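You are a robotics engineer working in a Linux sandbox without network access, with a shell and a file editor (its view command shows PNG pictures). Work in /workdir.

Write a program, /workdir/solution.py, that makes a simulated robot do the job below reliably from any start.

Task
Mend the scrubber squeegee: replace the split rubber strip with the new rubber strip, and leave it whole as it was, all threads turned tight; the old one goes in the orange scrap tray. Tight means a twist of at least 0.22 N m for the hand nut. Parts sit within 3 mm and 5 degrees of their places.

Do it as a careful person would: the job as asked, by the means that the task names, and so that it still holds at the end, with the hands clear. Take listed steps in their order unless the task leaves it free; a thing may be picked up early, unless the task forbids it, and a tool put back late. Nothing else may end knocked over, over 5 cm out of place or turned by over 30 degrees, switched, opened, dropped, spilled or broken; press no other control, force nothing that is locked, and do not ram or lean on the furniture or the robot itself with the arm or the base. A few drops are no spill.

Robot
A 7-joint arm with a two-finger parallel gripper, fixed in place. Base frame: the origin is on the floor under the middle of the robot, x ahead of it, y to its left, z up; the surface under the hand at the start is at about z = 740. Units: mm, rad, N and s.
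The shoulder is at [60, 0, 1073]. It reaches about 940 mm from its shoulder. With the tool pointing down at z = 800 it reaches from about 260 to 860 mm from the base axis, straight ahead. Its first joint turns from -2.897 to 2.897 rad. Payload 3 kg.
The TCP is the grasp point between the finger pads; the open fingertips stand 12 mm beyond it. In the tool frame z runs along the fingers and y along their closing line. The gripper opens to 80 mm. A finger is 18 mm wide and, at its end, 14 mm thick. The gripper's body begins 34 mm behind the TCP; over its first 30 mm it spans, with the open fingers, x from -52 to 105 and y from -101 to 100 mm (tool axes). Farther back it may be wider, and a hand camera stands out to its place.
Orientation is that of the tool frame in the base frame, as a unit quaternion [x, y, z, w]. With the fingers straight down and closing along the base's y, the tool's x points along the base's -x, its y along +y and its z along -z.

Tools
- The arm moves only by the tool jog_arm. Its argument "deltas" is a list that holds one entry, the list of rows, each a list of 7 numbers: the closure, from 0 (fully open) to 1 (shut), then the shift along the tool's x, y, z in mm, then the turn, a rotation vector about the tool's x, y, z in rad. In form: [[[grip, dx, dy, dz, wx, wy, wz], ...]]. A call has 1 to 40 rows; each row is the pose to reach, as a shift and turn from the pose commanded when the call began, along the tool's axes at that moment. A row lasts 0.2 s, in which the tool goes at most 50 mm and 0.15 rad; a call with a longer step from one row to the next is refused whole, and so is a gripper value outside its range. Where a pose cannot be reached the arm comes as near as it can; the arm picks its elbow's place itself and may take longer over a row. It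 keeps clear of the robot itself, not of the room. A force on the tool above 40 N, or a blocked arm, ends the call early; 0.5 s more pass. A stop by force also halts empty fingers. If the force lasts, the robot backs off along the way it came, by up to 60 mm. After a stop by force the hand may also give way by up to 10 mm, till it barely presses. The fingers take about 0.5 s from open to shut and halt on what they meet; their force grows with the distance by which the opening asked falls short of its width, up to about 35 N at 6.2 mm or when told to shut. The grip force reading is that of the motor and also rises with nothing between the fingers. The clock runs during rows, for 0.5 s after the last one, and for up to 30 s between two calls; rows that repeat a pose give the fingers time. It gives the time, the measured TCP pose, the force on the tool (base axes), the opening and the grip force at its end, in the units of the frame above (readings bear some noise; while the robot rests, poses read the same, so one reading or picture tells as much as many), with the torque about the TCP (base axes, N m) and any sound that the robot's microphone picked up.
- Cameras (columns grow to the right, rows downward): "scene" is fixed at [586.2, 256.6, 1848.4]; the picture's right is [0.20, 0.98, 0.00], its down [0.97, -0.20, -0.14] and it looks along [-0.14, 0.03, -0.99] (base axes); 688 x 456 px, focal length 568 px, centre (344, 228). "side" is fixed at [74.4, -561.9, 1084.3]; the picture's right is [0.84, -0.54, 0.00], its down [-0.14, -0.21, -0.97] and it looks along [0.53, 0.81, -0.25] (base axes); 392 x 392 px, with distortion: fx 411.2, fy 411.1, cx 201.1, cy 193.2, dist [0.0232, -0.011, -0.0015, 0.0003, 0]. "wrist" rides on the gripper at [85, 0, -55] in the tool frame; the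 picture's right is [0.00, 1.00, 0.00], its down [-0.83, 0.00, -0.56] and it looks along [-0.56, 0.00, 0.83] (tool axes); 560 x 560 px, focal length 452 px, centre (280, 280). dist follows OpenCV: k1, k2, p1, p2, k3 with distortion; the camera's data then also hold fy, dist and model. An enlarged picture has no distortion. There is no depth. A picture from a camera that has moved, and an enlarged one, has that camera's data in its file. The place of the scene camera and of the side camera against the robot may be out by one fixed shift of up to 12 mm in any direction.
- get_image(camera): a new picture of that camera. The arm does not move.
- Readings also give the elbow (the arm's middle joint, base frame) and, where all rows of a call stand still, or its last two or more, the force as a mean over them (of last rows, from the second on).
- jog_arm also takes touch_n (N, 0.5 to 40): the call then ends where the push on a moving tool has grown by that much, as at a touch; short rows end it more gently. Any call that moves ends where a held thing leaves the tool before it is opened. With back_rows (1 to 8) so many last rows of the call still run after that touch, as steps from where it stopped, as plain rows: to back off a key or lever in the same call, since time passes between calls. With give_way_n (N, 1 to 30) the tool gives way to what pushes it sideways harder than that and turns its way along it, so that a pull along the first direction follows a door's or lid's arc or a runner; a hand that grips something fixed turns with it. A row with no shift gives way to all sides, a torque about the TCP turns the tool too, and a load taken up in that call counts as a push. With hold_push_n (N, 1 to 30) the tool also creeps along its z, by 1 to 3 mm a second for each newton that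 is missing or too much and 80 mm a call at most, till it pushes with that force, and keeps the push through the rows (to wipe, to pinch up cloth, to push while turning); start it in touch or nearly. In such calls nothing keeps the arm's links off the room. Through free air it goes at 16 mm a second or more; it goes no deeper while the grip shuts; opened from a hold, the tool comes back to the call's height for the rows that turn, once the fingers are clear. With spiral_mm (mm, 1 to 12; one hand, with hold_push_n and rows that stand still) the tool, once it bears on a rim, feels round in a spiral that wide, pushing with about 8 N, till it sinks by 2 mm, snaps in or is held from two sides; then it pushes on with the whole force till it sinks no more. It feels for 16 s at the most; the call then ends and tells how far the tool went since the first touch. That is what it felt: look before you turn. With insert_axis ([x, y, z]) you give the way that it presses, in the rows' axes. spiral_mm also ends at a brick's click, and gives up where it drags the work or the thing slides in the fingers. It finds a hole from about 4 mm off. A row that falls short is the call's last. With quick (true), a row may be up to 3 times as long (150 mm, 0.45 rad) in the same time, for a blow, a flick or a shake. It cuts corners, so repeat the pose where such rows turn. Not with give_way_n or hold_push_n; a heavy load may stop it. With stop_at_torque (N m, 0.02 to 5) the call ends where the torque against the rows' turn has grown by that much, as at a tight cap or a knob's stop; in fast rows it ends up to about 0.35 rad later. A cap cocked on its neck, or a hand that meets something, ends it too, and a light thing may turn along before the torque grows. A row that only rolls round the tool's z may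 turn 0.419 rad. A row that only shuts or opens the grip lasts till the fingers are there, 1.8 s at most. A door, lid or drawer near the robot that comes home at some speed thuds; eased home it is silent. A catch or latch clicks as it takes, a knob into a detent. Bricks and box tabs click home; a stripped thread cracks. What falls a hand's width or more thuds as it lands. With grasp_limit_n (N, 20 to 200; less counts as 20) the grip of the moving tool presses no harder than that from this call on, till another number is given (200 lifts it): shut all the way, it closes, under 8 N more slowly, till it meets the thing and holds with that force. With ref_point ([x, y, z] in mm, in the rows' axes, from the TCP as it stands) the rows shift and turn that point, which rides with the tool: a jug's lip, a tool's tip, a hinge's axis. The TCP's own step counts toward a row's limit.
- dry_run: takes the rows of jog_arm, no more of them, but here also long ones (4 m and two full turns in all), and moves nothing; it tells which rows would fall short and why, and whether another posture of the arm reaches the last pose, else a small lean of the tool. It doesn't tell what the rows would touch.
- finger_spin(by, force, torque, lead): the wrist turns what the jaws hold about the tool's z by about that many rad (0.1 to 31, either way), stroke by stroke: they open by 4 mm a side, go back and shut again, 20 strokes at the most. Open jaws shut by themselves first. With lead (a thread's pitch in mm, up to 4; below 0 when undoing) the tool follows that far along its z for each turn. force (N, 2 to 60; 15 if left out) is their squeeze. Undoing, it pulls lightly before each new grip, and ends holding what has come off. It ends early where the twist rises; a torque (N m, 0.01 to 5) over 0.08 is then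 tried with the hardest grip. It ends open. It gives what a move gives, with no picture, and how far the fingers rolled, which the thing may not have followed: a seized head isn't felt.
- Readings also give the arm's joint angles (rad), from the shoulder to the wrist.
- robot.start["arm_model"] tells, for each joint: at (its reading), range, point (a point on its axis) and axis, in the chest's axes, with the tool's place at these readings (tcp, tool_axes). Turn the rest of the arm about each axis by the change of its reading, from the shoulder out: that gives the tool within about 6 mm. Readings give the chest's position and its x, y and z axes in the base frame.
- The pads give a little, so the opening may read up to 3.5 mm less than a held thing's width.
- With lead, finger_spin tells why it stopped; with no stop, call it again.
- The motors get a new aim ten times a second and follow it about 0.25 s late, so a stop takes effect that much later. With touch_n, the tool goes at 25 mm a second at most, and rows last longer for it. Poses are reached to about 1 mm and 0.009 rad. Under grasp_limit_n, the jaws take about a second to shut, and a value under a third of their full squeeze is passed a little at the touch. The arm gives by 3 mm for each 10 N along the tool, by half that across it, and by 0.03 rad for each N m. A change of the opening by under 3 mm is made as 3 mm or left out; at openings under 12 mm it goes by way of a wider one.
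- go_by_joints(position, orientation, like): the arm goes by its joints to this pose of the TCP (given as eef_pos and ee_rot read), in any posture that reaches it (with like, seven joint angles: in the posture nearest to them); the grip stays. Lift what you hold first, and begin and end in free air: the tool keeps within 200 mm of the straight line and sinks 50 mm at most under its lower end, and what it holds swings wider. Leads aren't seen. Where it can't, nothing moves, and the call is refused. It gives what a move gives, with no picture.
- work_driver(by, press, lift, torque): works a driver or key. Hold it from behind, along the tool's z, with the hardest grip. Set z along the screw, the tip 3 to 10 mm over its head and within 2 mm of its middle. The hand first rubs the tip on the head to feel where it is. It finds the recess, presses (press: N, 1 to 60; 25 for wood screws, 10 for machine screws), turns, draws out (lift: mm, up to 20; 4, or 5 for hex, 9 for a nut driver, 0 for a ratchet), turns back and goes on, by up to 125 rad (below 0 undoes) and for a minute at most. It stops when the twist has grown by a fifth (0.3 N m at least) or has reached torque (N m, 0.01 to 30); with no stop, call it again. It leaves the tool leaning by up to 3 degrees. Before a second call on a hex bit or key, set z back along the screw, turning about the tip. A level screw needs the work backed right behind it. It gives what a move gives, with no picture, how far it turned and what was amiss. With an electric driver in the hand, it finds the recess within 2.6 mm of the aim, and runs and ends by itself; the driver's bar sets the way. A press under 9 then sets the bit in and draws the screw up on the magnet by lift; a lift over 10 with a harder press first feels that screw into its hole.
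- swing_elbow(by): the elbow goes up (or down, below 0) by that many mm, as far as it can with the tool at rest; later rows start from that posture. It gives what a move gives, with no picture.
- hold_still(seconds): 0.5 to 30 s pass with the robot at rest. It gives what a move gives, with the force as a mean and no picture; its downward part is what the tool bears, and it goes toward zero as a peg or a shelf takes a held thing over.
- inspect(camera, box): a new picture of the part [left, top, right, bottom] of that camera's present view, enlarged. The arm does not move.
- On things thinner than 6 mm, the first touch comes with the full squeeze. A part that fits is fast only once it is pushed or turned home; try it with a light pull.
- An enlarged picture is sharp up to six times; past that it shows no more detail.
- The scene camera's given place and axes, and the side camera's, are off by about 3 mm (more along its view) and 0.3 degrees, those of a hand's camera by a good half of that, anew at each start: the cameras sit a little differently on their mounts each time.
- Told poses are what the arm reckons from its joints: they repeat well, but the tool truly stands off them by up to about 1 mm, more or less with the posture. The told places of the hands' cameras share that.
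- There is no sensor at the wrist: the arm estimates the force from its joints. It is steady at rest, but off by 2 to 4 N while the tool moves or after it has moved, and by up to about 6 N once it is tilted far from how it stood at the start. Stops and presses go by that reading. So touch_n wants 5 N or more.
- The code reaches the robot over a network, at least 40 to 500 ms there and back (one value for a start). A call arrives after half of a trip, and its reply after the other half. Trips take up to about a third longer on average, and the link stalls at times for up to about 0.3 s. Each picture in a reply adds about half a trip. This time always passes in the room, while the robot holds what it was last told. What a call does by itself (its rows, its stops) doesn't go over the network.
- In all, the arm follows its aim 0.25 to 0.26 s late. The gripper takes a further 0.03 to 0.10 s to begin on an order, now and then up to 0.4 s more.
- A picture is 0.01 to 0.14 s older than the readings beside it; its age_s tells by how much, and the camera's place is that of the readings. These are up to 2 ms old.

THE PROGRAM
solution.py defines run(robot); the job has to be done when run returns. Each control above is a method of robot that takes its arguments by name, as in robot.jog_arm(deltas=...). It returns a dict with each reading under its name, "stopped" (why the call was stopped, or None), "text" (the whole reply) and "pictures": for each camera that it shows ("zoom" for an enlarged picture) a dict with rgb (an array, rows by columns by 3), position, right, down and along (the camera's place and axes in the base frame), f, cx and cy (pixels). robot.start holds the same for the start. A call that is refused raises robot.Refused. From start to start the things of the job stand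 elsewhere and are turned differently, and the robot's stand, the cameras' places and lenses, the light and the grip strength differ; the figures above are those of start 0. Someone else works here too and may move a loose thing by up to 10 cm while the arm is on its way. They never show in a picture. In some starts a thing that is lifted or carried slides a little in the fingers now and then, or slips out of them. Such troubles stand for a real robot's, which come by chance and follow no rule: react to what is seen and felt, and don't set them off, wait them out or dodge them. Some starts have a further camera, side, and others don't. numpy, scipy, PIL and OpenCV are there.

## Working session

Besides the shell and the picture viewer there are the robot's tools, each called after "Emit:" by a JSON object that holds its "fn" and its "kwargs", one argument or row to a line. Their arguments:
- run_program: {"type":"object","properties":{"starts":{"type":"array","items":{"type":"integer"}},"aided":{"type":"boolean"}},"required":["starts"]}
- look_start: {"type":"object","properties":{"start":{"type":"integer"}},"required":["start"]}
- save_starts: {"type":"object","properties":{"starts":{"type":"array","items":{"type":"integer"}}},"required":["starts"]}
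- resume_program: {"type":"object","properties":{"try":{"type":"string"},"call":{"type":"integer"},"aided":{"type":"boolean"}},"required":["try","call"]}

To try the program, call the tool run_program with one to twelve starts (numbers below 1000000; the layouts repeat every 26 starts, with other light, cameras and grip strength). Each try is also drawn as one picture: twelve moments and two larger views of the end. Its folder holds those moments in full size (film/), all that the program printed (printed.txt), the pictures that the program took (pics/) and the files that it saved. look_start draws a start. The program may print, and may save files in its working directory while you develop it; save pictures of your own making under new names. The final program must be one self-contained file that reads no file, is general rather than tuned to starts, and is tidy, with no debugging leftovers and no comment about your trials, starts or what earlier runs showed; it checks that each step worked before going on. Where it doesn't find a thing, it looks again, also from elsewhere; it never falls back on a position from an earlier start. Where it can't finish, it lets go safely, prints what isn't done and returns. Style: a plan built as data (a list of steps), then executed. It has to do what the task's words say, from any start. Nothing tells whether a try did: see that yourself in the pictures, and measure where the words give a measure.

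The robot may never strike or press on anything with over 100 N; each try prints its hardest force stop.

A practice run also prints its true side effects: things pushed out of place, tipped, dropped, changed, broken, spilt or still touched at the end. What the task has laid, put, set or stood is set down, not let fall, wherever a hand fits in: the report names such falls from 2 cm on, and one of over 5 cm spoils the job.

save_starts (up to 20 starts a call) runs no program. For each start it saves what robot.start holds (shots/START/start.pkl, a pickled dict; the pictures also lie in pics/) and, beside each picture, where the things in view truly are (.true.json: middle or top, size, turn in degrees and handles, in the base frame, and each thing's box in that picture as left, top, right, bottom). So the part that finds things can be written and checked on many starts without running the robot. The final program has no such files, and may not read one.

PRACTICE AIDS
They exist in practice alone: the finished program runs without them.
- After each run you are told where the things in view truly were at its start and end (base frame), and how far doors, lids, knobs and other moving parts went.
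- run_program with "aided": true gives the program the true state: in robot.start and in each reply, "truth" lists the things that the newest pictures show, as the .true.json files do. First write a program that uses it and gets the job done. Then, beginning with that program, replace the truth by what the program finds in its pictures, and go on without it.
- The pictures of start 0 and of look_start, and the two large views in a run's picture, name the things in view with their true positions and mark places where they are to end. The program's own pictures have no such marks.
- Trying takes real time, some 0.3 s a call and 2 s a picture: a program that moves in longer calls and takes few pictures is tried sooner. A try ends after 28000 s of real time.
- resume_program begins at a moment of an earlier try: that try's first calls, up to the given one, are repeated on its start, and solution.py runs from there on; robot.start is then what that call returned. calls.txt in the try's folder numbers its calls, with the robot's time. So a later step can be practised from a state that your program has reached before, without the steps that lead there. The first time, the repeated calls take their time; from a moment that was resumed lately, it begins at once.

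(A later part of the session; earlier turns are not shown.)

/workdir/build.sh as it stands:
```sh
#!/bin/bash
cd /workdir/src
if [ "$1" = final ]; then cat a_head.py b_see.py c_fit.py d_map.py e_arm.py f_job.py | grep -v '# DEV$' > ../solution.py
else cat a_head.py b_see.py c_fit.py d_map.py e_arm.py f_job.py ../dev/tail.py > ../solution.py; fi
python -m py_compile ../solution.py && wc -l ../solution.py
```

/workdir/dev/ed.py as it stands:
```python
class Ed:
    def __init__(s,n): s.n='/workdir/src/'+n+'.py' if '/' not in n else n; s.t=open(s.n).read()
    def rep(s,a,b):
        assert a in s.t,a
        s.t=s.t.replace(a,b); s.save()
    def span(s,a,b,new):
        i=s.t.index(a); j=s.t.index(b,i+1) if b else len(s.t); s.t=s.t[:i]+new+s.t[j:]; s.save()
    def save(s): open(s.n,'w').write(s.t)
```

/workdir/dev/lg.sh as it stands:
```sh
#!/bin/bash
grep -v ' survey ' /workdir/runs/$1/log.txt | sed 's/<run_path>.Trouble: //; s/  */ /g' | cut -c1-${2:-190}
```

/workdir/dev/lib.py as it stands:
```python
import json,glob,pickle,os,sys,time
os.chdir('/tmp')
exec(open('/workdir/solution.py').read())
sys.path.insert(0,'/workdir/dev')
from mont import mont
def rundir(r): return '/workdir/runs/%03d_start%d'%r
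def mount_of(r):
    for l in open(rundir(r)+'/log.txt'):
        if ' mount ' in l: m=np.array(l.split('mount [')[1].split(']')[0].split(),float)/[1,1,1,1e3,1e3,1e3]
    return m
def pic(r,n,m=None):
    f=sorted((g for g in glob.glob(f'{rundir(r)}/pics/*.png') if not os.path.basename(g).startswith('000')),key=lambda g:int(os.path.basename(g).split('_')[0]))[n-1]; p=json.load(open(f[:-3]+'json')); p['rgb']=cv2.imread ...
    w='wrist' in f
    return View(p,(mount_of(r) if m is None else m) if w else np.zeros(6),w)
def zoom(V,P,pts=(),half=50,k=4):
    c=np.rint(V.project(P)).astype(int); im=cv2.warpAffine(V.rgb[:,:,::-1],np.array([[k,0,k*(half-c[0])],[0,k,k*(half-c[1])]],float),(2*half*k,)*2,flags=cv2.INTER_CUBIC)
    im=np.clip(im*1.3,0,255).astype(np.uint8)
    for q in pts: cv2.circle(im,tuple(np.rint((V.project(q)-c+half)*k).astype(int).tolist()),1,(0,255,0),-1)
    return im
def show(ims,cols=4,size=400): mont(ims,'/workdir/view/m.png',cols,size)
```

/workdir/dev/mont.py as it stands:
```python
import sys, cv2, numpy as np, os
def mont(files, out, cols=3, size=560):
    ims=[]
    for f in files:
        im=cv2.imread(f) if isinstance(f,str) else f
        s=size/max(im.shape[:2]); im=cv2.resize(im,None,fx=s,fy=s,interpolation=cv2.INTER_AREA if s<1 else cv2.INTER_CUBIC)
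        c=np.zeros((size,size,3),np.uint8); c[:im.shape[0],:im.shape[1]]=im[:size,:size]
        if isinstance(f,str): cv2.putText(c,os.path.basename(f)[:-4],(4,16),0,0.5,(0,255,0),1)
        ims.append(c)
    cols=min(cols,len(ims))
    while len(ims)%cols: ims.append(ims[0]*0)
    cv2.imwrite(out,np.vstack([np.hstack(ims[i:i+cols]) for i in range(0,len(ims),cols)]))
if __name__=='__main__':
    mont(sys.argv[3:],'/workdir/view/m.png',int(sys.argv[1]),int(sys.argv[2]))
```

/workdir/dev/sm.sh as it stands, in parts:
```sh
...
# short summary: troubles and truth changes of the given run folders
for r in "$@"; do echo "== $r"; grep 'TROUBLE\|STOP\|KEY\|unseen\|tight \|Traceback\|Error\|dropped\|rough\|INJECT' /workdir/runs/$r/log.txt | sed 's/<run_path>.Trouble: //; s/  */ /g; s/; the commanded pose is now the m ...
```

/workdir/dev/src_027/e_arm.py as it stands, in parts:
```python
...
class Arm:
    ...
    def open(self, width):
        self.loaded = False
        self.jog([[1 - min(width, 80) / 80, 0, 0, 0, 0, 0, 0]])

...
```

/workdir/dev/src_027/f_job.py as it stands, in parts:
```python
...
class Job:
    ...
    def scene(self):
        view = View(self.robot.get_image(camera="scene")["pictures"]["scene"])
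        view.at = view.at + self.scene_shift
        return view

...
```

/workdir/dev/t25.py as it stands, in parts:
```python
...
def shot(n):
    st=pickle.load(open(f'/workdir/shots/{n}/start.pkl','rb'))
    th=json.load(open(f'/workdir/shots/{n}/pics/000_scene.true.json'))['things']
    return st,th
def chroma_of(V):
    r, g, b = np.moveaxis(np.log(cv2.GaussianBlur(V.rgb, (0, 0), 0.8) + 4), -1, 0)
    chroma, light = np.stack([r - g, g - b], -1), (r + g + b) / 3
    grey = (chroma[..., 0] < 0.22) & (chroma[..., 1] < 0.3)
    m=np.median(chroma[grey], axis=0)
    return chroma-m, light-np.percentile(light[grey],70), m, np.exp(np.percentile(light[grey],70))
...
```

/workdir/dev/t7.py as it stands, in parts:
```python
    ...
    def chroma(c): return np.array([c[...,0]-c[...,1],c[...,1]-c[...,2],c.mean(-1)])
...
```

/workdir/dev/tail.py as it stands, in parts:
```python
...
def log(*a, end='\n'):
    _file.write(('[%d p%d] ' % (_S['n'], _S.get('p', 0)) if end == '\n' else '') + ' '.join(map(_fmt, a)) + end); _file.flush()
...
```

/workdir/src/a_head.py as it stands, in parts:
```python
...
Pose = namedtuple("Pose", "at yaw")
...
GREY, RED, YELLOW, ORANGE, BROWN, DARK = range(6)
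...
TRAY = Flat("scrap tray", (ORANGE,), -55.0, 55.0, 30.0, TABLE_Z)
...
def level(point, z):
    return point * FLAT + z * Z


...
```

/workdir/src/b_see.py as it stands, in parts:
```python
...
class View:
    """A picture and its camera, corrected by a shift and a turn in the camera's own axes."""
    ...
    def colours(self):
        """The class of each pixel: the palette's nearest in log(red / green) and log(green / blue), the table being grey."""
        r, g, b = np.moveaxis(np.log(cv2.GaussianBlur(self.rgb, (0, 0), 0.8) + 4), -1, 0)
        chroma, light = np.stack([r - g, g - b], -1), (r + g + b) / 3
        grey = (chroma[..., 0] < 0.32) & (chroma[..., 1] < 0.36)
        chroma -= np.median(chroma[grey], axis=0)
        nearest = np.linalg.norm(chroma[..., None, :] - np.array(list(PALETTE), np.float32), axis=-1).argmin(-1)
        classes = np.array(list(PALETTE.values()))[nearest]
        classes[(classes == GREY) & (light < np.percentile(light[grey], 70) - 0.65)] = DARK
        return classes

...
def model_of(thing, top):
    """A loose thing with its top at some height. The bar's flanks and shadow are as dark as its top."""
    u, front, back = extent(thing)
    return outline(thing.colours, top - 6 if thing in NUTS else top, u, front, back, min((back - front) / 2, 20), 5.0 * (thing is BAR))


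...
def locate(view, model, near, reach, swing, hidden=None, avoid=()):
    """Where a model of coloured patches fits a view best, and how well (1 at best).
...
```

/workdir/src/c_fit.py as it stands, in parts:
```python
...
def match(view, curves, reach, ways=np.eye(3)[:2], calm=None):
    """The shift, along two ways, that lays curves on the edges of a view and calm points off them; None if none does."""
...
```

View /workdir/view/m.png

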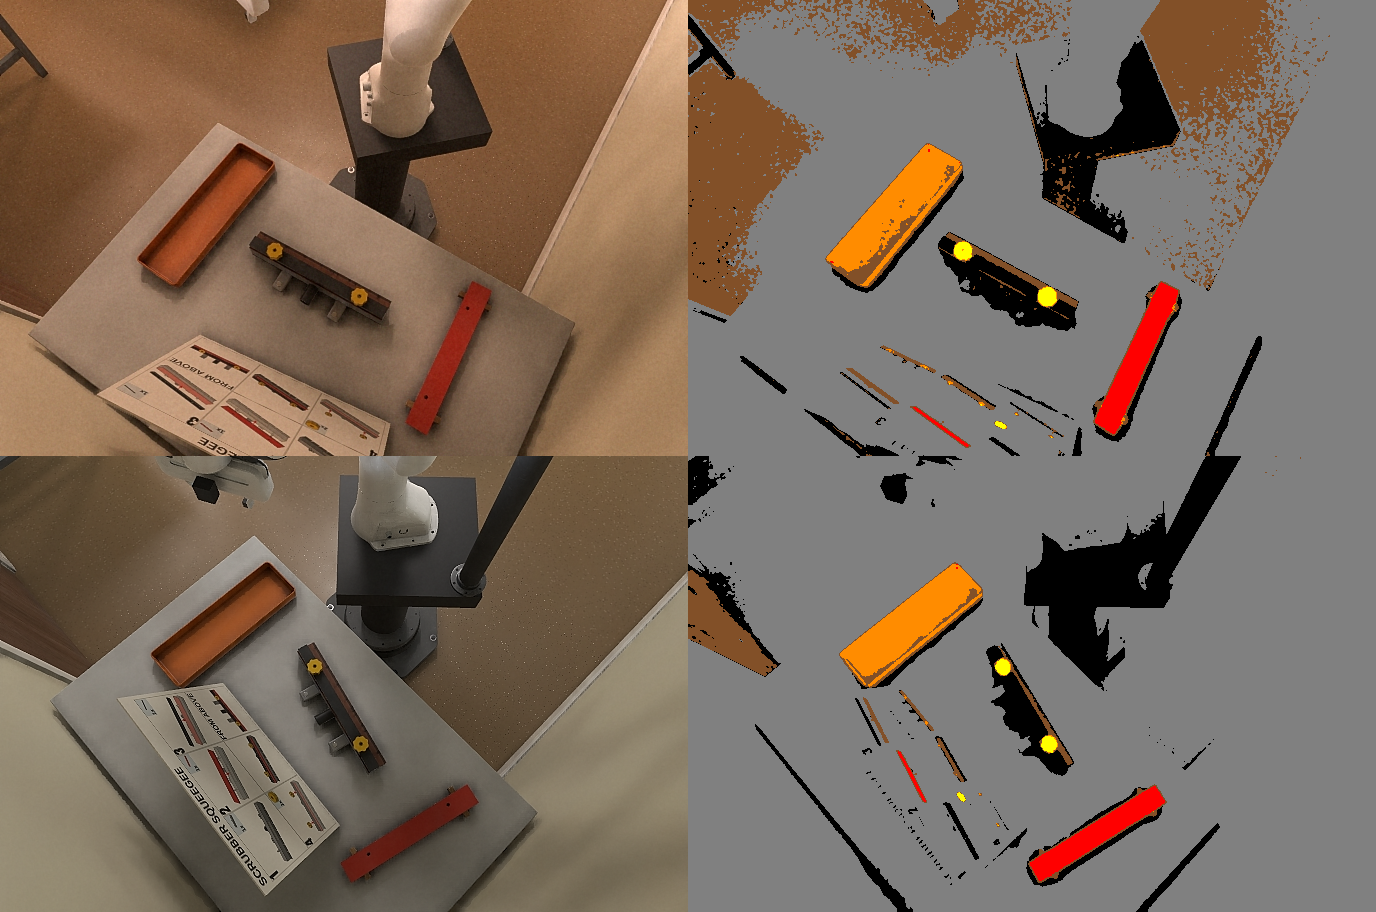

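```bash
cd /workdir/src; PYTHONPATH=../dev python - <<'EOF'
from ed import Ed
e=Ed('b_see')
e.rep('''        grey = (chroma[..., 0] < 0.32) & (chroma[..., 1] < 0.36)
''','''        off_centre = np.linalg.norm(np.moveaxis(np.indices(light.shape)[::-1], 0, -1) - self.centre, axis=-1) / self.f
        grey = (chroma[..., 0] < 0.32) & (chroma[..., 1] < 0.36) & (self.on_hand | (off_centre < 0.25))
''')
EOF
cd ..; ./build.sh; python dev/t27.py
```

```text
1412 ../solution.py
0 sq 0.85 new 0.96 ora 0.96 | 1 sq 0.88 new 0.95 ora 0.93 | 2 sq 0.80 new 0.97 ora 0.98 | 3 sq 0.87 new 0.94 ora 0.92 | 4 sq 0.82 new 0.95 ora 0.92 | 5 sq 0.83 new 0.96 ora 0.97 | 6 sq 0.84 new 0.94 ora 0.49 | 7 sq 0.82 new 0.95 ora 0.96 | 8 sq 0.88 new 0.93 ora 0.03 | 9 sq 0.85 new 0.94 ora 0.94 | 10 sq 0.80 new 0.96 ora 0.96 | 11 sq 0.82 new 0.95 ora 0.96 | 12 sq 0.82 new 0.93 ora 0.96 | 13 sq 0.89 new 0.96 ora 0.95 | 14 sq 0.88 new 0.94 ora 0.48 | 15 sq 0.86 new 0.96 ora 0.97 | 16 sq 0.89 new 0.96 ora 0.69 | 17 sq 0.81 new 0.97 ora 0.94 | 18 sq 0.86 new 0.97 ora 0.96 | 19 sq 0.84 new 0.97 ora -0.16 | 20 sq 0.88 new 0.96 ora 0.70 | 21 sq 0.66 new 0.84 ora 0.95 | 22 sq 0.83 new 0.96 ora 0.97 | 23 sq 0.79 new 0.95 ora 0.94 | 24 sq 0.81 new 0.96 ora 0.94 | 25 sq 0.87 new 0.96 ora 0.97 | 26 sq 0.86 new 0.90 ora 0.95 | 27 sq 0.74 new 0.95 ora 0.48 | 28 sq 0.87 new 0.96 ora 0.95 | 29 sq 0.90 new 0.96 ora 0.86 | 30 sq 0.84 new 0.96 ora 0.96 | 31 sq 0.80 new 0.96 ora 0.92 | 32 sq 0.87 new 0.95 ora 0.91 | 33 sq 0.89 new 0.96 ora 0.53 | 34 sq 0.84 new 0.95 ora 0.93 | 35 sq 0.87 new 0.95 ora 0.86 | 36 sq 0.83 new 0.95 ora 0.53 | 37 sq 0.86 new 0.95 ora 0.87 | 100 sq 0.87 new 0.96 ora 0.97 | 101 sq 0.84 new 0.94 ora 0.95 | 102 sq 0.89 new 0.97 ora 0.74 | 103 sq 0.83 new 0.97 ora 0.95 | 104 sq 0.85 new 0.68 ora 0.97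 | 105 sq 0.90 new 0.97 ora 0.85 | 106 sq 0.73 new 0.95 ora 0.45 | 107 sq 0.88 new 0.97 ora 0.63 | 108 sq 0.85 new 0.95 ora 0.35 | 109 sq 0.80 new 0.96 ora 0.96 | 110 sq 0.82 new 0.27 ora 0.97 | 111 sq 0.88 new 0.96 ora 0.87 | 112 sq 0.84 new 0.96 ora 0.01 | 113 sq 0.86 new 0.44 ora 0.96 | 114 sq 0.83 new 0.96 ora 0.93 | 115 sq 0.87 new 0.95 ora -0.11 | 116 sq 0.89 new 0.95 ora 0.36 | 117 sq 0.82 new 0.95 ora 0.95 | 118 sq 0.87 new 0.95 ora 0.36 | 119 sq 0.90 new 0.94 ora 0.97 | 120 sq 0.85 new 0.95 ora 0.95 | 121 sq 0.84 new 0.95 ora 0.96 | 122 sq 0.80 new 0.95 ora 0.94 | 123 sq 0.78 new 0.95 ora -0.08 | 124 sq 0.85 new 0.95 ora 0.97 | 125 sq 0.77 new 0.93 ora 0.93 | 126 sq 0.80 new 0.95 ora 0.96 | 127 sq 0.90 new 0.97 ora 0.97 | 128 sq 0.81 new 0.97 ora 0.97 | 129 sq 0.77 new 0.96 ora 0.93 | 130 sq 0.87 new 0.94 ora 0.71 | 131 sq 0.89 new 0.96 ora 0.20 | 132 sq 0.86 new 0.95 ora 0.95 | 133 sq 0.89 new 0.97 ora 0.97 | 134 sq 0.82 new 0.96 ora 0.91 | 135 sq 0.77 new 0.96 ora 0.96 | 136 sq 0.90 new 0.42 ora 0.97 | 137 sq 0.87 new 0.93 ora 0.93 | 138 sq 0.74 new 0.95 ora 0.91 | 139 sq 0.89 new 0.74 ora 0.97 | 140 sq 0.80 new 0.96 ora 0.96 | 141 sq 0.88 new 0.95 ora 0.71 | 142 sq 0.90 new 0.97 ora 0.96 | 143 sq 0.86 new 0.94 ora 0.95 | 144 sq 0.73 new 0.23 ora 0.96 | 145 sq 0.84 new 0.95 ora 0.95 | 146 sq 0.88 new 0.96 ora 0.96 | 147 sq 0.87 new 0.96 ora 0.21 | 148 sq 0.62 new 0.37 ora 0.96 | 149 sq 0.84 new 0.94 ora 0.96 | 150 sq 0.90 new 0.96 ora 0.97 | 151 sq 0.85 new 0.96 ora 0.93 | 152 sq 0.86 new 0.96 ora 0.90 | 153 sq 0.87 new 0.94 ora 0.94 | 154 sq 0.83 new 0.96 ora 0.95 | 155 sq 0.89 new 0.96 ora 0.93 | 156 sq 0.84 new 0.83 ora 0.97 | 157 sq 0.86 new 0.51 ora 0.97 | 158 sq 0.81 new 0.97 ora 0.96 | 159 sq 0.85 new 0.95 ora 0.89 | 160 sq 0.84 new 0.96 ora 0.94 | 161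 sq 0.83 new 0.96 ora 0.96 | 162 sq 0.82 new 0.97 ora 0.97 | 163 sq 0.83 new 0.96 ora 0.96 | 164 sq 0.89 new 0.95 ora 0.73 | 165 sq 0.84 new 0.94 ora 0.91 | 166 sq 0.82 new 0.95 ora 0.91 | 167 sq 0.90 new 0.97 ora 0.82 | 
```

View /workdir/view/m.png

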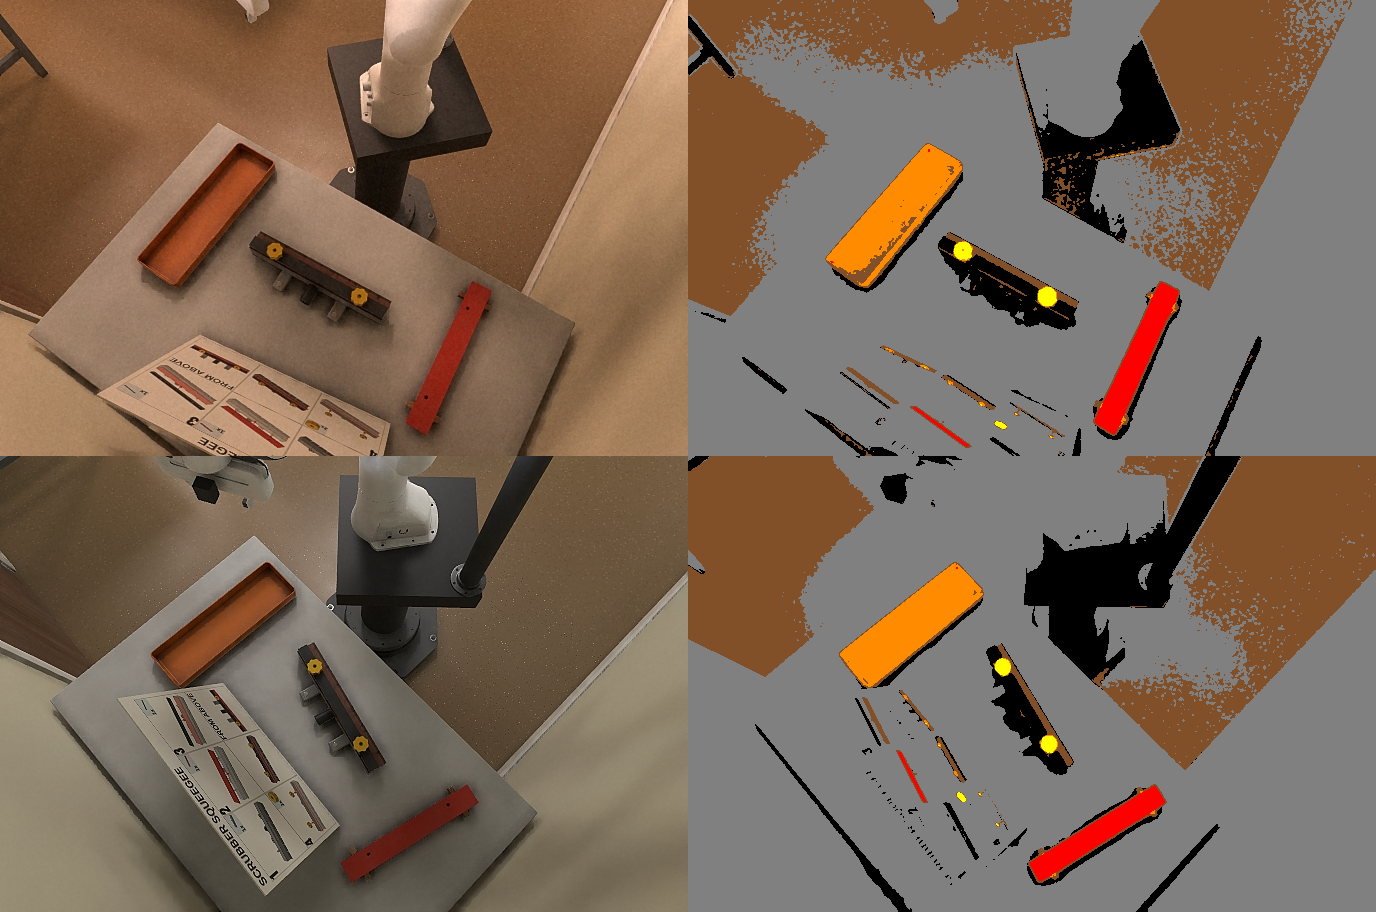

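```bash
cd /workdir; cat > dev/t28.py <<'EOF'
exec(open('/workdir/dev/t27.py').read().split("if __name__")[0]+"\n")
exec(open('/workdir/dev/t25.py').read().split("if __name__")[0])
def load(f):
    p=json.load(open(f[:-3]+'json')); p['rgb']=cv2.imread(f)[:,:,::-1].copy(); return p
for s in range(26,38):
    st,th=shot(s); T={t['name']:t for t in th}
    fs=sorted(glob.glob(f'/workdir/runs/027_start{s}/pics/*scene.png'))[1:]
    t=T['orange scrap tray']; P=Pose(level(np.array(t['top']),770),np.radians(t['yaw'])+np.pi/2)
    print(s,np.array([locate(View(load(f)),model_of(TRAY,770),P,40,0.1)[1] for f in fs[:16]]))
V=View(load(sorted(glob.glob(f'/workdir/runs/027_start27/pics/*scene.png'))[1])); ch,li,m,l=chroma_of(V)
c=V.colours(); box=np.zeros(c.shape,bool); box[200:285,150:230]=1
r, g, b = np.moveaxis(np.log(cv2.GaussianBlur(V.rgb, (0, 0), 0.8) + 4), -1, 0)
k=box&(c==BROWN); print(np.percentile((r-g)[k],[10,50,90]),np.percentile((g-b)[k],[10,50,90]),np.percentile(li[k],[10,50,90]))
for x,y in ((120,310),(220,300),(350,200),(500,320),(300,320)): print(np.mean((r-g)[y-5:y+5,x-5:x+5]),np.mean((g-b)[y-5:y+5,x-5:x+5]))
EOF
python dev/t28.py; dev/lg.sh 027_start31 200 | grep -v unseen | head -90
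```

```text
[0 p0] STEP gauge the cameras
[7 p3] near first hand nut [200.15 421.24 808. ] 0.00 0.79
[17 p8] near second hand nut [100.5 595.28 808. ] 0.00 0.86
[25 p12] mount [-0.24 -1.37 0.39 -0.82 2.26 0.15] [[203.63 422.7 808.18] [ 98.76 593.27 808.02]] 200.23 [[1.48 5.46 0.18] [0.27 4.99 0.02]]
[25 p12] STEP take off the first hand nut
[32 p14] near first hand nut [204.98 423.59 808. ] 0.00 0.86
[34 p15] nut [203.6 423.17 808. ] [203.7 422.89 808.11]
[62 p17] nut top [203.34 423.66 813.12] [203.8 423.2 811.7]
[75 p19] held first hand nut [-0.63 -0.28 -3.58] [0.22 0.24 0. ]
[75 p19] park [336.8 411.14 755. ] -118.79 194.17
[78 p20] held first hand nut [-0.63 -0.28 -3.56] [0.22 0.24 0. ]
[80 p20] set down short -0.88
[82 p20] STEP take off the second hand nut
[90 p22] near second hand nut [ 99.31 594.79 808. ] 0.00 0.87
[92 p23] nut [ 98.11 593.89 808. ] [ 98.02 593.74 808.69]
[118 p25] nut top [ 97.53 594.83 812.73] [ 98. 594.6 811.4]
[131 p27] held second hand nut [-1.33 -0.29 -4.04] [-0.21 -0.15 -0. ]
[131 p27] park [-104.41 609.15 755. ] -129.13 307.33
[134 p28] held second hand nut [-1.33 -0.25 -3.96] [-0.21 -0.15 0. ]
[136 p28] set down short -0.56
[138 p28] STEP take off the clamp bar
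[148 p31] studs [[ 97.04 595.18 802. ] [202.31 425.4 802. ]] 199.77
[148 p31] grip cost 0.00
[154 p32] held clamp bar [-39.29 -0.37 2.9 ] [-0.07 -0.07 0.09]
[154 p32] park [ 54.89 480.56 755. ] -58.15 288.54
[158 p33] held clamp bar [-39.29 -0.26 3.43] [-0.01 0.19 0.04]
[160 p33] set down short -0.33
[162 p33] STEP put the split strip in the scrap tray
[172 p36] studs [[ 96.93 595.13 802. ] [202.7 425.11 802. ]] 200.23
[172 p36] grip cost 0.00
[178 p37] held split strip [-39.76 -8.3 -2.11] [-0.08 -0.09 0.13]
[183 p38] near scrap tray [410.17 336.59 770. ] -119.56 0.54
[183 p38] TROUBLE <run_path>.Unseen: the scrap tray is not where it was < carry_out scrap_old_strip find_near match [ 0.59 10.1 ]
[201 p43] near split strip [360.09 206.23 745. ] -137.99 0.62
[201 p43] rough [361.64 204.51 767.98] [-136.96 5.52] [72 85 73 86]
[201 p43] grip cost 0.00
[203 p44] flat [361.92 204.21 768.44] [-136.96 5.08] [60 63 63 63]
[203 p44] grip cost 239.24
[206 p44] TROUBLE the fingers came down on something < carry_out scrap_old_strip pick_flat lower_onto match [0.24 3.19]
[219 p49] near split strip [368.86 211.67 768.44] -136.96 0.79
[219 p49] rough [369.19 211.31 767.99] [-136.93 5.15] [ 92 100 95 103]
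[219 p49] grip cost 0.00
[221 p50] flat [369.48 211. 767.7 ] [-136.89 5.26] [60 63 63 63]
[221 p50] grip cost 292.92
[224 p50] TROUBLE the fingers came down on something < carry_out scrap_old_strip pick_flat lower_onto match [0.24 3.15]
[237 p55] near split strip [368.67 210.68 767.7 ] -137.24 0.78
[237 p55] rough [368.85 210.48 768.02] [-136.93 5.17] [ 94 103 97 104]
[237 p55] grip cost 0.00
[239 p56] flat [368.82 210.51 767.77] [-136.87 5.24] [59 63 63 63]
[239 p56] grip cost 339.17
[242 p56] TROUBLE the fingers came down on something < carry_out scrap_old_strip pick_flat lower_onto match [0.23 3.11]
[255 p61] near split strip [366.52 208.85 767.77] -137.21 0.78
[255 p61] rough [366.83 208.51 768.15] [-136.94 5.19] [ 92 101 91 103]
[255 p61] grip cost 0.00
[257 p62] flat [366.76 208.58 767.94] [-136.87 5.27] [59 63 63 63]
[257 p62] grip cost 463.56
[260 p62] TROUBLE the fingers came down on something < carry_out scrap_old_strip pick_flat lower_onto match [0.23 2.97]
[273 p67] near split strip [368. 210.43 767.94] -136.87 0.78
[273 p67] rough [368.16 210.26 767.94] [-136.93 5.23] [ 92 101 95 105]
[273 p67] grip cost 0.00
[275 p68] flat [368.32 210.09 767.64] [-136.84 5.27] [59 63 63 63]
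[275 p68] grip cost 431.03
[277 p68] elbow [ 35.8 197.79 257. ] [-0.77 -0.56 1.78 2.94 1.47 0.55 -1.16]
[285 p70] near scrap tray [427.34 302.57 770. ] -135.95 0.84
[289 p71] set down short 25.18
[289 p71] TROUBLE the split strip did not come to rest where it should < carry_out scrap_old_strip set_down match [0.25 3.4 ]
[307 p76] near split strip [454.48 320.53 745. ] -135.92 0.91
[307 p76] rough [454.52 320.49 761.6 ] [-135.85 -5.21] [72 77 77 77]
[307 p76] grip cost 0.00
[309 p77] flat [453.96 319.52 761.5 ] [-135.78 -5.04] [60 64 64 64]
[309 p77] grip cost 266.95
[315 p78] held split strip [-39.26 -8.08 -5.03] [-0.06 -4.83 0.11]
[319 p79] near scrap tray [411.11 326.81 770. ] -122.66 0.69
[323 p80] held split strip [-39.12 -8.08 -5.02] [-0.07 -4.83 0.11]
[325 p80] set down short 35.06
[325 p80] TROUBLE the split strip did not come to rest where it should < carry_out scrap_old_strip set_down match [ 0.79 13.89]
[343 p85] near split strip [415.71 325.38 745. ] -123.60 0.87
[343 p85] rough [416.01 325.18 758.22] [-123.88 -4.27] [79 83 82 82]
[343 p85] grip cost 0.00
[345 p86] flat [416.59 324.25 756.64] [-123.85 -4.1 ] [62 66 66 66]
[345 p86] grip cost 0.00
[348 p86] TROUBLE the fingers came down on something < carry_out scrap_old_strip pick_flat lower_onto match [ 1.42 16.75]
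[361 p91] near split strip [413.34 325.82 756.64] -123.16 0.93
[361 p91] rough [415.44 324.46 754.92] [-123.92 -3.92] [85 91 90 90]
[361 p91] grip cost 0.00
[363 p92] flat [416.32 324.99 756.57] [-123.91 -4.09] [62 66 66 66]
[363 p92] grip cost 20.00
[366 p92] TROUBLE the fingers came down on something < carry_out scrap_old_strip pick_flat lower_onto match [ 1.45 16.91]
[379 p97] near split strip [413.73 325.99 756.57] -123.80 0.91
[379 p97] rough [414.63 325.39 758.81] [-123.97 -4.11] [84 89 89 89]Traceback (most recent call last):
  File "/workdir/dev/t28.py", line 1, in <module>
    exec(open('/workdir/dev/t27.py').read().split("if __name__")[0]+"\n")
    ~~~~^^^^^^^^^^^^^^^^^^^^^^^^^^^^^^^^^^^^^^^^^^^^^^^^^^^^^^^^^^^^^^^^^
  File "<string>", line 1
    exec(open('/workdir/dev/t25.py').read().split("
                                                  ^
SyntaxError: unterminated string literal (detected at line 1)
```

```bash
cd /workdir; cat >> dev/lib.py <<'EOF'
PAL=np.array([[128,128,128],[0,0,255],[0,255,255],[0,140,255],[40,80,130],[0,0,0]],np.uint8)
def load(f):
    p=json.load(open(f[:-3]+'json')); p['rgb']=cv2.imread(f)[:,:,::-1].copy(); return p
def shot(n):
    return pickle.load(open(f'/workdir/shots/{n}/start.pkl','rb')),json.load(open(f'/workdir/shots/{n}/pics/000_scene.true.json'))['things']
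def bgr(V): return np.clip(V.rgb[:,:,::-1],0,255).astype(np.uint8).copy()
EOF
sed -i '1s/.*/exec(open("\/workdir\/dev\/lib.py").read())/' dev/t28.py; python dev/t28.py; cat > /tmp/a.py <<'EOF'
exec(open('/workdir/dev/lib.py').read())
ims=[]
for n in (38,70,79):
    V=pic((27,31),n); ims+=[bgr(V),PAL[V.colours()]]
show(ims[::2]+ims[1::2],3,450)
EOF
python /tmp/a.py
```

```text
26 [0.95 0.95 0.95 0.95 0.95 0.95 0.95 0.95 0.95 0.95 0.95 0.95 0.95 0.95 0.95 0.95]
27 [0.81 0.84 0.81 0.82 0.8  0.82 0.8  0.82 0.81 0.83 0.81 0.82 0.81 0.82 0.81 0.82]
28 [0.95 0.95 0.95 0.95 0.95 0.95 0.95 0.49 0.49 0.49 0.49 0.49]
29 [0.97 0.97 0.97 0.97 0.97 0.53 0.53 0.53 0.53 0.53 0.53]
30 [0.96 0.96 0.96 0.96 0.96 0.52 0.52 0.52 0.52 0.52 0.51 0.52]
31 [0.92 0.92 0.92 0.92 0.92 0.92 0.53 0.54 0.53 0.53 0.54 0.54 0.53 0.53 0.54 0.54]
32 [0.91 0.9  0.91 0.91 0.91 0.48 0.48 0.47 0.48 0.47]
33 [0.97 0.97 0.97 0.97 0.97 0.53 0.52 0.52 0.52 0.52]
34 [0.93 0.93 0.93 0.93 0.93 0.5  0.5  0.5  0.5  0.5  0.5  0.5  0.5  0.5 ]
35 [0.93 0.93 0.93 0.93 0.93 0.49 0.49 0.49 0.49 0.48]
36 [0.93 0.93 0.93 0.93 0.93 0.93 0.46 0.46 0.47 0.47 0.46 0.46]
37 [0.93 0.93 0.93 0.93 0.92 0.5  0.5  0.5  0.5  0.5  0.5  0.5 ]
[0.49 0.67 0.71] [0.41 0.53 0.56] [-1.22 -0.51 -0.44]
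0.20451409 0.19153082
0.20947136 0.18890381
0.20566784 0.18352582
0.222253 0.23628941
0.22059855 0.23624034
```

View /workdir/view/m.png

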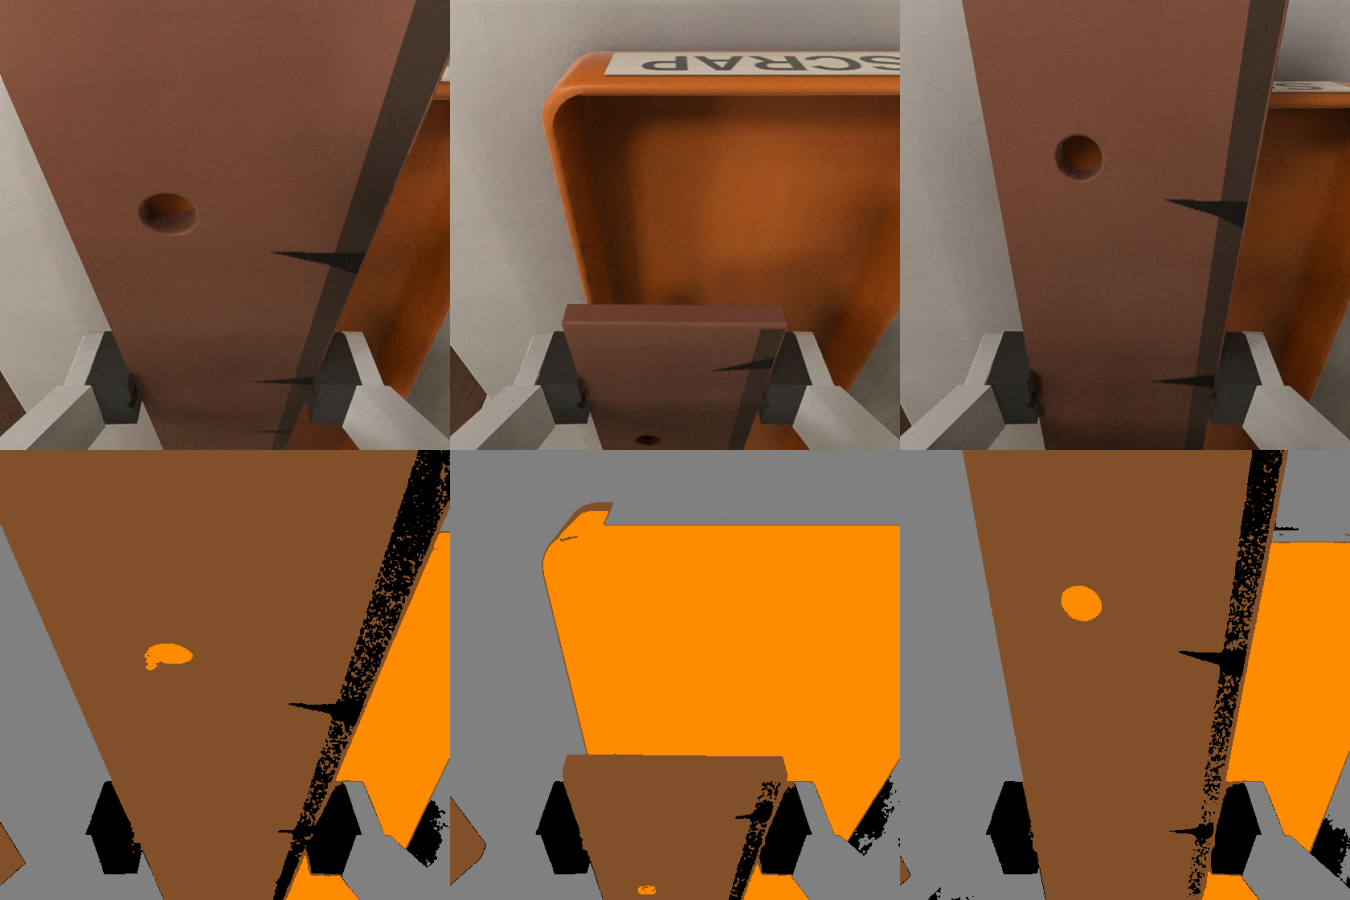

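```bash
cd /workdir; grep 'scrap tray' runs/027_start31/log.txt | head -12; python -c "
import json
for t in json.load(open('shots/31/pics/000_scene.true.json'))['things']:
    if 'tray' in t['name']: print(t)"; ls runs/027_start31; head -c 600 runs/027_start31/calls.txt; for r in runs/02[0-7]_start*; do python - $r <<'EOF'
import sys,re,numpy as np,os
r=sys.argv[1]
if not os.path.exists(r+'/log.txt'): sys.exit()
last={}
for l in open(r+'/log.txt'):
    m=re.match(r'\[(\d+) p\d+\]\s+(survey|near) (.*?) \[(.*?)\] (\S+) (\S+)',l)
    if m and float(m[6])>0.7 and m[3] in ('scrap tray','squeegee'):
        p=np.array(m[4].split(),float)[:2]
        if m[3] in last and np.linalg.norm(p-last[m[3]])>20: print(r,l.strip(),last[m[3]])
        last[m[3]]=p
EOF
done
```

```text
[4 p2]   unseen scrap tray [423.75 300.56 770. ] -136.64 0.73
[4 p2]   survey scrap tray [423.75 300.56 770. ] -136.64 0.73
[29 p13]   unseen scrap tray [423.91 306.21 770. ] -136.29 0.61
[29 p13]   survey scrap tray [441.76 287.31 770. ] -136.64 0.59
[86 p21]   unseen scrap tray [441.76 287.31 770. ] -136.98 0.59
[86 p21]   survey scrap tray [441.76 287.31 770. ] -136.98 0.59
[142 p29]   unseen scrap tray [441.76 287.31 770. ] -136.64 0.59
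[142 p29]   survey scrap tray [441.76 287.31 770. ] -136.64 0.59
[162 p33] STEP put the split strip in the scrap tray
[166 p34]   unseen scrap tray [441.76 287.31 770. ] -136.64 0.58
[166 p34]   survey scrap tray [441.76 287.31 770. ] -136.64 0.58
[183 p38]   near scrap tray [410.17 336.59 770. ] -119.56 0.54
{'name': 'orange scrap tray', 'top': [425.0, 305.0, 744.0], 'size': [102.0, 352.0], 'yaw': -46.0}
{'name': 'scrap tray', 'centre': [425.0, 305.0, 755.0], 'size': [110.0, 360.0, 30.0], 'yaw': -46.0, 'tilt': 0, 'foot_top_z': [740.0, 770.0], 'box': [151, 105, 296, 233]}
calls.txt
film
film.png
log.txt
pics
printed.txt
solution.py
1 2.7 s go_by_joints
2 2.9 s get_image
3 5.3 s go_by_joints
4 5.5 s get_image
5 9.7 s go_by_joints
6 11.2 s jog_arm
7 11.4 s get_image
8 12.5 s jog_arm
9 12.7 s get_image
10 16.2 s jog_arm
11 16.3 s get_image
12 19.8 s jog_arm
13 20.0 s get_image
14 21.1 s jog_arm
15 21.2 s get_image
16 22.9 s jog_arm
17 23.1 s get_image
18 24.3 s jog_arm
19 24.4 s get_image
20 27.9 s jog_arm
21 28.1 s get_image
22 31.6 s jog_arm
23 31.7 s get_image
24 32.8 s jog_arm
25 33.0 s get_image
26 34.2 s jog_arm
27 36.9 s go_by_joints
28 39.4 s go_by_joints
29 39.5 s get_image
30 42.8 s go_by_joints
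31 44.4 s jog_arm
runs/020_start22 [199 p40]   survey squeegee [ 676.56 -152.15 740. ] -117.03 0.77 [ 741.26 -206.66]
runs/020_start25 [199 p40]   survey squeegee [110.15 467.83 740. ] -51.24 0.83 [201.34 475.58]
runs/020_start25 [222 p45]   survey squeegee [200.55 475.02 740. ] -50.90 0.96 [110.15 467.83]
runs/020_start25 [245 p50]   survey squeegee [110.18 467.29 740. ] -51.24 0.83 [200.55 475.02]
runs/020_start25 [268 p55]   survey squeegee [201.36 475.09 740. ] -50.90 0.96 [110.18 467.29]
runs/020_start25 [291 p60]   survey squeegee [110.37 468.14 740. ] -51.24 0.83 [201.36 475.09]
runs/020_start25 [320 p66]   survey squeegee [200.77 475.33 740. ] -50.90 0.96 [110.37 468.14]
```

```bash
cd /workdir; grep -h 'near scrap tray' runs/02[67]*/log.txt | awk '{printf "%s ", $NF}'; echo; for s in 26 28 29 30 32 33 34 35 36 37; do echo "== $s"; grep -B2 -A0 'TROUBLE\|STOP' runs/027_start$s/log.txt | grep -v 'survey\|unseen\|^--' | sed 's/<run_path>.//; s/  */ /g; s/; the commanded pose is now the measured one//; s/carry_out //' | cut -c1-210 | head -24; done
```

```text
0.85 0.71 0.88 0.90 0.89 0.90 0.89 0.92 0.93 0.76 0.89 0.54 0.84 0.69 0.80 0.80 0.72 0.81 0.79 0.95 
== 26
[154 p30] studs [[511.53 332.86 802. ] [527.67 132.99 802. ]] 200.53
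[154 p30] grip cost 0.00
[159 p30] STOP stopped in row 16: the held thing left the tool [523. 192.8 823.7] [-0.7 -0.3 -1.5]
[159 p30] TROUBLE Trouble: the part slipped out of the fingers < take_off_bar pick_flat take feel go jog match [1.27 9.84]
[174 p35] near clamp bar [558.86 230.39 750. ] -99.59 0.43
[174 p35] TROUBLE Unseen: the edges of the clamp bar are not where they should be < take_off_bar find_flat see_edges match [1.27 9.84]
[187 p40] near clamp bar [557.95 228.54 750. ] -99.25 0.43
[187 p40] TROUBLE Unseen: the edges of the clamp bar are not where they should be < take_off_bar find_flat see_edges match [1.27 9.84]
[200 p45] near clamp bar [558.74 235.5 750. ] -99.25 0.44
[200 p45] TROUBLE Unseen: the edges of the clamp bar are not where they should be < take_off_bar find_flat see_edges match [1.27 9.84]
[213 p50] near clamp bar [558.93 236.49 750. ] -98.91 0.44
[213 p50] TROUBLE Unseen: the edges of the clamp bar are not where they should be < take_off_bar find_flat see_edges match [1.27 9.84]
[226 p55] near clamp bar [559.86 236.31 750. ] -99.59 0.44
[226 p55] TROUBLE Unseen: the edges of the clamp bar are not where they should be < take_off_bar find_flat see_edges match [1.27 9.84]
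[239 p60] near clamp bar [559.89 236.32 750. ] -99.25 0.43
[239 p60] TROUBLE Unseen: the clamp bar is out of sight < take_off_bar find_flat see_edges long_edges profiles match [1.27 9.84]
[252 p65] near clamp bar [559.56 236.55 750. ] -99.02 0.45
[252 p65] TROUBLE Unseen: the clamp bar is out of sight < take_off_bar find_flat see_edges long_edges profiles match [1.27 9.84]
[265 p70] near clamp bar [559.89 236.32 750. ] -99.25 0.44
[265 p70] TROUBLE Unseen: the edges of the clamp bar are not where they should be < take_off_bar find_flat see_edges match [1.27 9.84]
[278 p75] near clamp bar [560.54 236.4 750. ] -99.36 0.43
[278 p75] TROUBLE Unseen: the edges of the clamp bar are not where they should be < take_off_bar find_flat see_edges match [1.27 9.84]
== 28
[32 p14] nut [529.4 188.62 808. ] [529.54 188.84 807.84]
[62 p16] nut top [528.89 189.72 813.24] [529.7 188.5 813.1]
[68 p16] STOP stopped in row 1: the force on the tool passed its limit at 40 N (the readings are from after the stop) [528.2 188.7 808.1] [0.6 1.3 0.3]
[68 p16] TROUBLE Trouble: stopped in row 1: the force on the tool passed its limit at 40 N (the readings are from after the stop) < take_off_nut undo spin screw jog match [1.18 7.18]
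[97 p21] park [374.63 172.43 755. ] -194.85 157.02
[100 p22] held first hand nut [-0.79 0.09 -3.66] [ 0.21 -0.09 0. ]
[102 p22] STOP stopped in row 11: the held thing left the tool [374.7 172.1 769.3] [1.1 0.7 1.1]
[102 p22] TROUBLE Trouble: the part slipped out of the fingers < take_off_nut park set_down feel go jog match [1.08 8.36]
== 29
[204 p42] flat [ 9.12 802.2 758.37] [-123.04 0.29] [48 48 48 48]
[204 p42] grip cost 0.00
[209 p42] STOP stopped in row 14: the held thing left the tool [-19.1 773.4 782.9] [ 0.7 0.1 -0.7]
[209 p42] TROUBLE Trouble: the part slipped out of the fingers < lay_on pick_flat take feel go jog match [ 0.81 12.77]
[315 p76] held first hand nut [-1.03 -0.2 -3.58] [0.1 0.05 0. ]
[315 p76] nut short [0.6 0.11 4.49]
[316 p76] STOP stopped in row 3: it sank and bears again, or is held from two sides [294. 637.2 809.8] [-0.3 1.6 3. ]
== 30
[246 p54] grip cost 0.00
[252 p55] held clamp bar [-40.39 0.04 3.27] [0.12 0.16 0.09]
[253 p55] STOP stopped in row 3: the held thing left the tool [336.8 318.3 836.4] [-1. 0.3 1.2]
[253 p55] TROUBLE Trouble: the part slipped out of the fingers < lay_on find_studs travel go jog match [0.76 9.77]
[264 p58] grip cost 0.00
[270 p59] held clamp bar [-38.79 0.24 3.16] [-0.11 -0.07 -0.22]
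[271 p59] TROUBLE Trouble: the part slipped out of the fingers < lay_on find_studs travel go jog match [ 0.8 10.18]
== 32
== 33
== 34
[225 p51] threading 0.00 -0.00
[227 p51] laid short 9.24
[228 p51] STOP stopped in row 1: the force on the tool passed its limit at 40 N (the readings are from after the stop) [ 323.6 -176.5 788.8] [ 2.1 -1.1 -0.2]
[228 p51] TROUBLE Trouble: stopped in row 1: the force on the tool passed its limit at 40 N (the readings are from after the stop) < lay_on let_go open jog match [ 0.73 10.3 ]
[237 p54] grip cost 150.00
[243 p55] held new strip [-89.84 -7.93 -1.22] [-0.11 0.06 0.01]
[243 p55] TROUBLE Trouble: there is no free spot on the table < lay_on park free_spot match [0.7 6.88]
[383 p94] nut top [ 288.02 -224.46 809.41] [ 287.1 -224.7 807.3]
[388 p96] nut top [ 288.91 -224.42 808.82] [ 288. -224. 806.7]
0.11/0.0 0.10/0.0 0.07/0.0 0.03/0.0 -0.06/0.0 0.10/0.0 0.12/0.0 -0.04/0.0 0.00/0.0 0.11/0.0 -0.06/0.0 -0.03/0.0 -0.09/0.0 -0.05/0.0 0.00/0.0 -0.05/0.0 -0.08/0.0 -0.02/0.0 -0.04/0.0 0.07/0.0 -0.01/0.0 -0.07/0.0 
[424 p96] TROUBLE Trouble: stopped in row 1: the force on the tool passed its limit at 40 N (the readings are from after the stop) < screw_on_nut tighten shut jog match [1.21 7.87]
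[433 p98] near first hand nut [ 288.76 -222.56 808. ] 0.00 0.87
[435 p99] nut [ 289.36 -223.28 808. ] [ 289.23 -223.27 807.95]
-0.09/0.0 [442 p99] STOP stopped in row 2: the force on the tool passed its limit at 40 N (the readings are from after the stop) [ 288.5 -222.7 807.1] [ 1.3 -0.5 -0.9]
[442 p99] TROUBLE Trouble: stopped in row 2: the force on the tool passed its limit at 40 N (the readings are from after the stop) < screw_on_nut tighten screw jog match [1.12 8.01]
== 35
[399 p88] held second hand nut [-0.56 -0.16 1.92] [ 0.11 -0.01 0. ]
[399 p88] nut short [ 0.42 -0.28 4.61]
[400 p88] STOP stopped in row 3: it sank and bears again, or is held from two sides [496. 368.8 815.3] [ 0.4 -0.4 -0.7]
== 36
[175 p35] studs [[141.28 717.1 802. ] [263.69 558.34 802. ]] 200.48
[175 p35] grip cost 0.00
[180 p35] STOP stopped in row 15: the held thing left the tool [221.7 601.7 807.5] [-0.2 0.3 -3.1]
[180 p35] TROUBLE Trouble: the part slipped out of the fingers < scrap_old_strip pick_flat take feel go jog match [1.1 8.41]
[421 p80] nut [ 11.93 611.43 757. ] [ 11.96 611.51 756.71]
[421 p80] grip cost 0.00
[427 p81] STOP stopped in row 12: the held thing left the tool [ 12.3 612.7 774.5] [ 0.3 -1.3 -2.8]
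[427 p81] TROUBLE Trouble: the part slipped out of the fingers < screw_on_nut take feel go jog match [0.97 6.7 ]
== 37
[277 p64] grip cost 1.99
[284 p66] held first hand nut [ 0.18 -0.15 10.78] [-0.14 0.21 0. ]
[286 p66] STOP stopped in row 18: the held thing left the tool [409.7 107.9 840.1] [-0.9 0.2 1.8]
[286 p66] TROUBLE Trouble: the part slipped out of the fingers < screw_on_nut set_on_stud look_from travel go jog match [1.11 9.8 ]
[297 p69] dropped nut [415.34 99.2 804.63] [-3.26 0.76 12.86]
[297 p69] grip cost 600.00
[303 p69] TROUBLE Trouble: the first hand nut does not come free < screw_on_nut retrieve take match [1.11 9.8 ]
```

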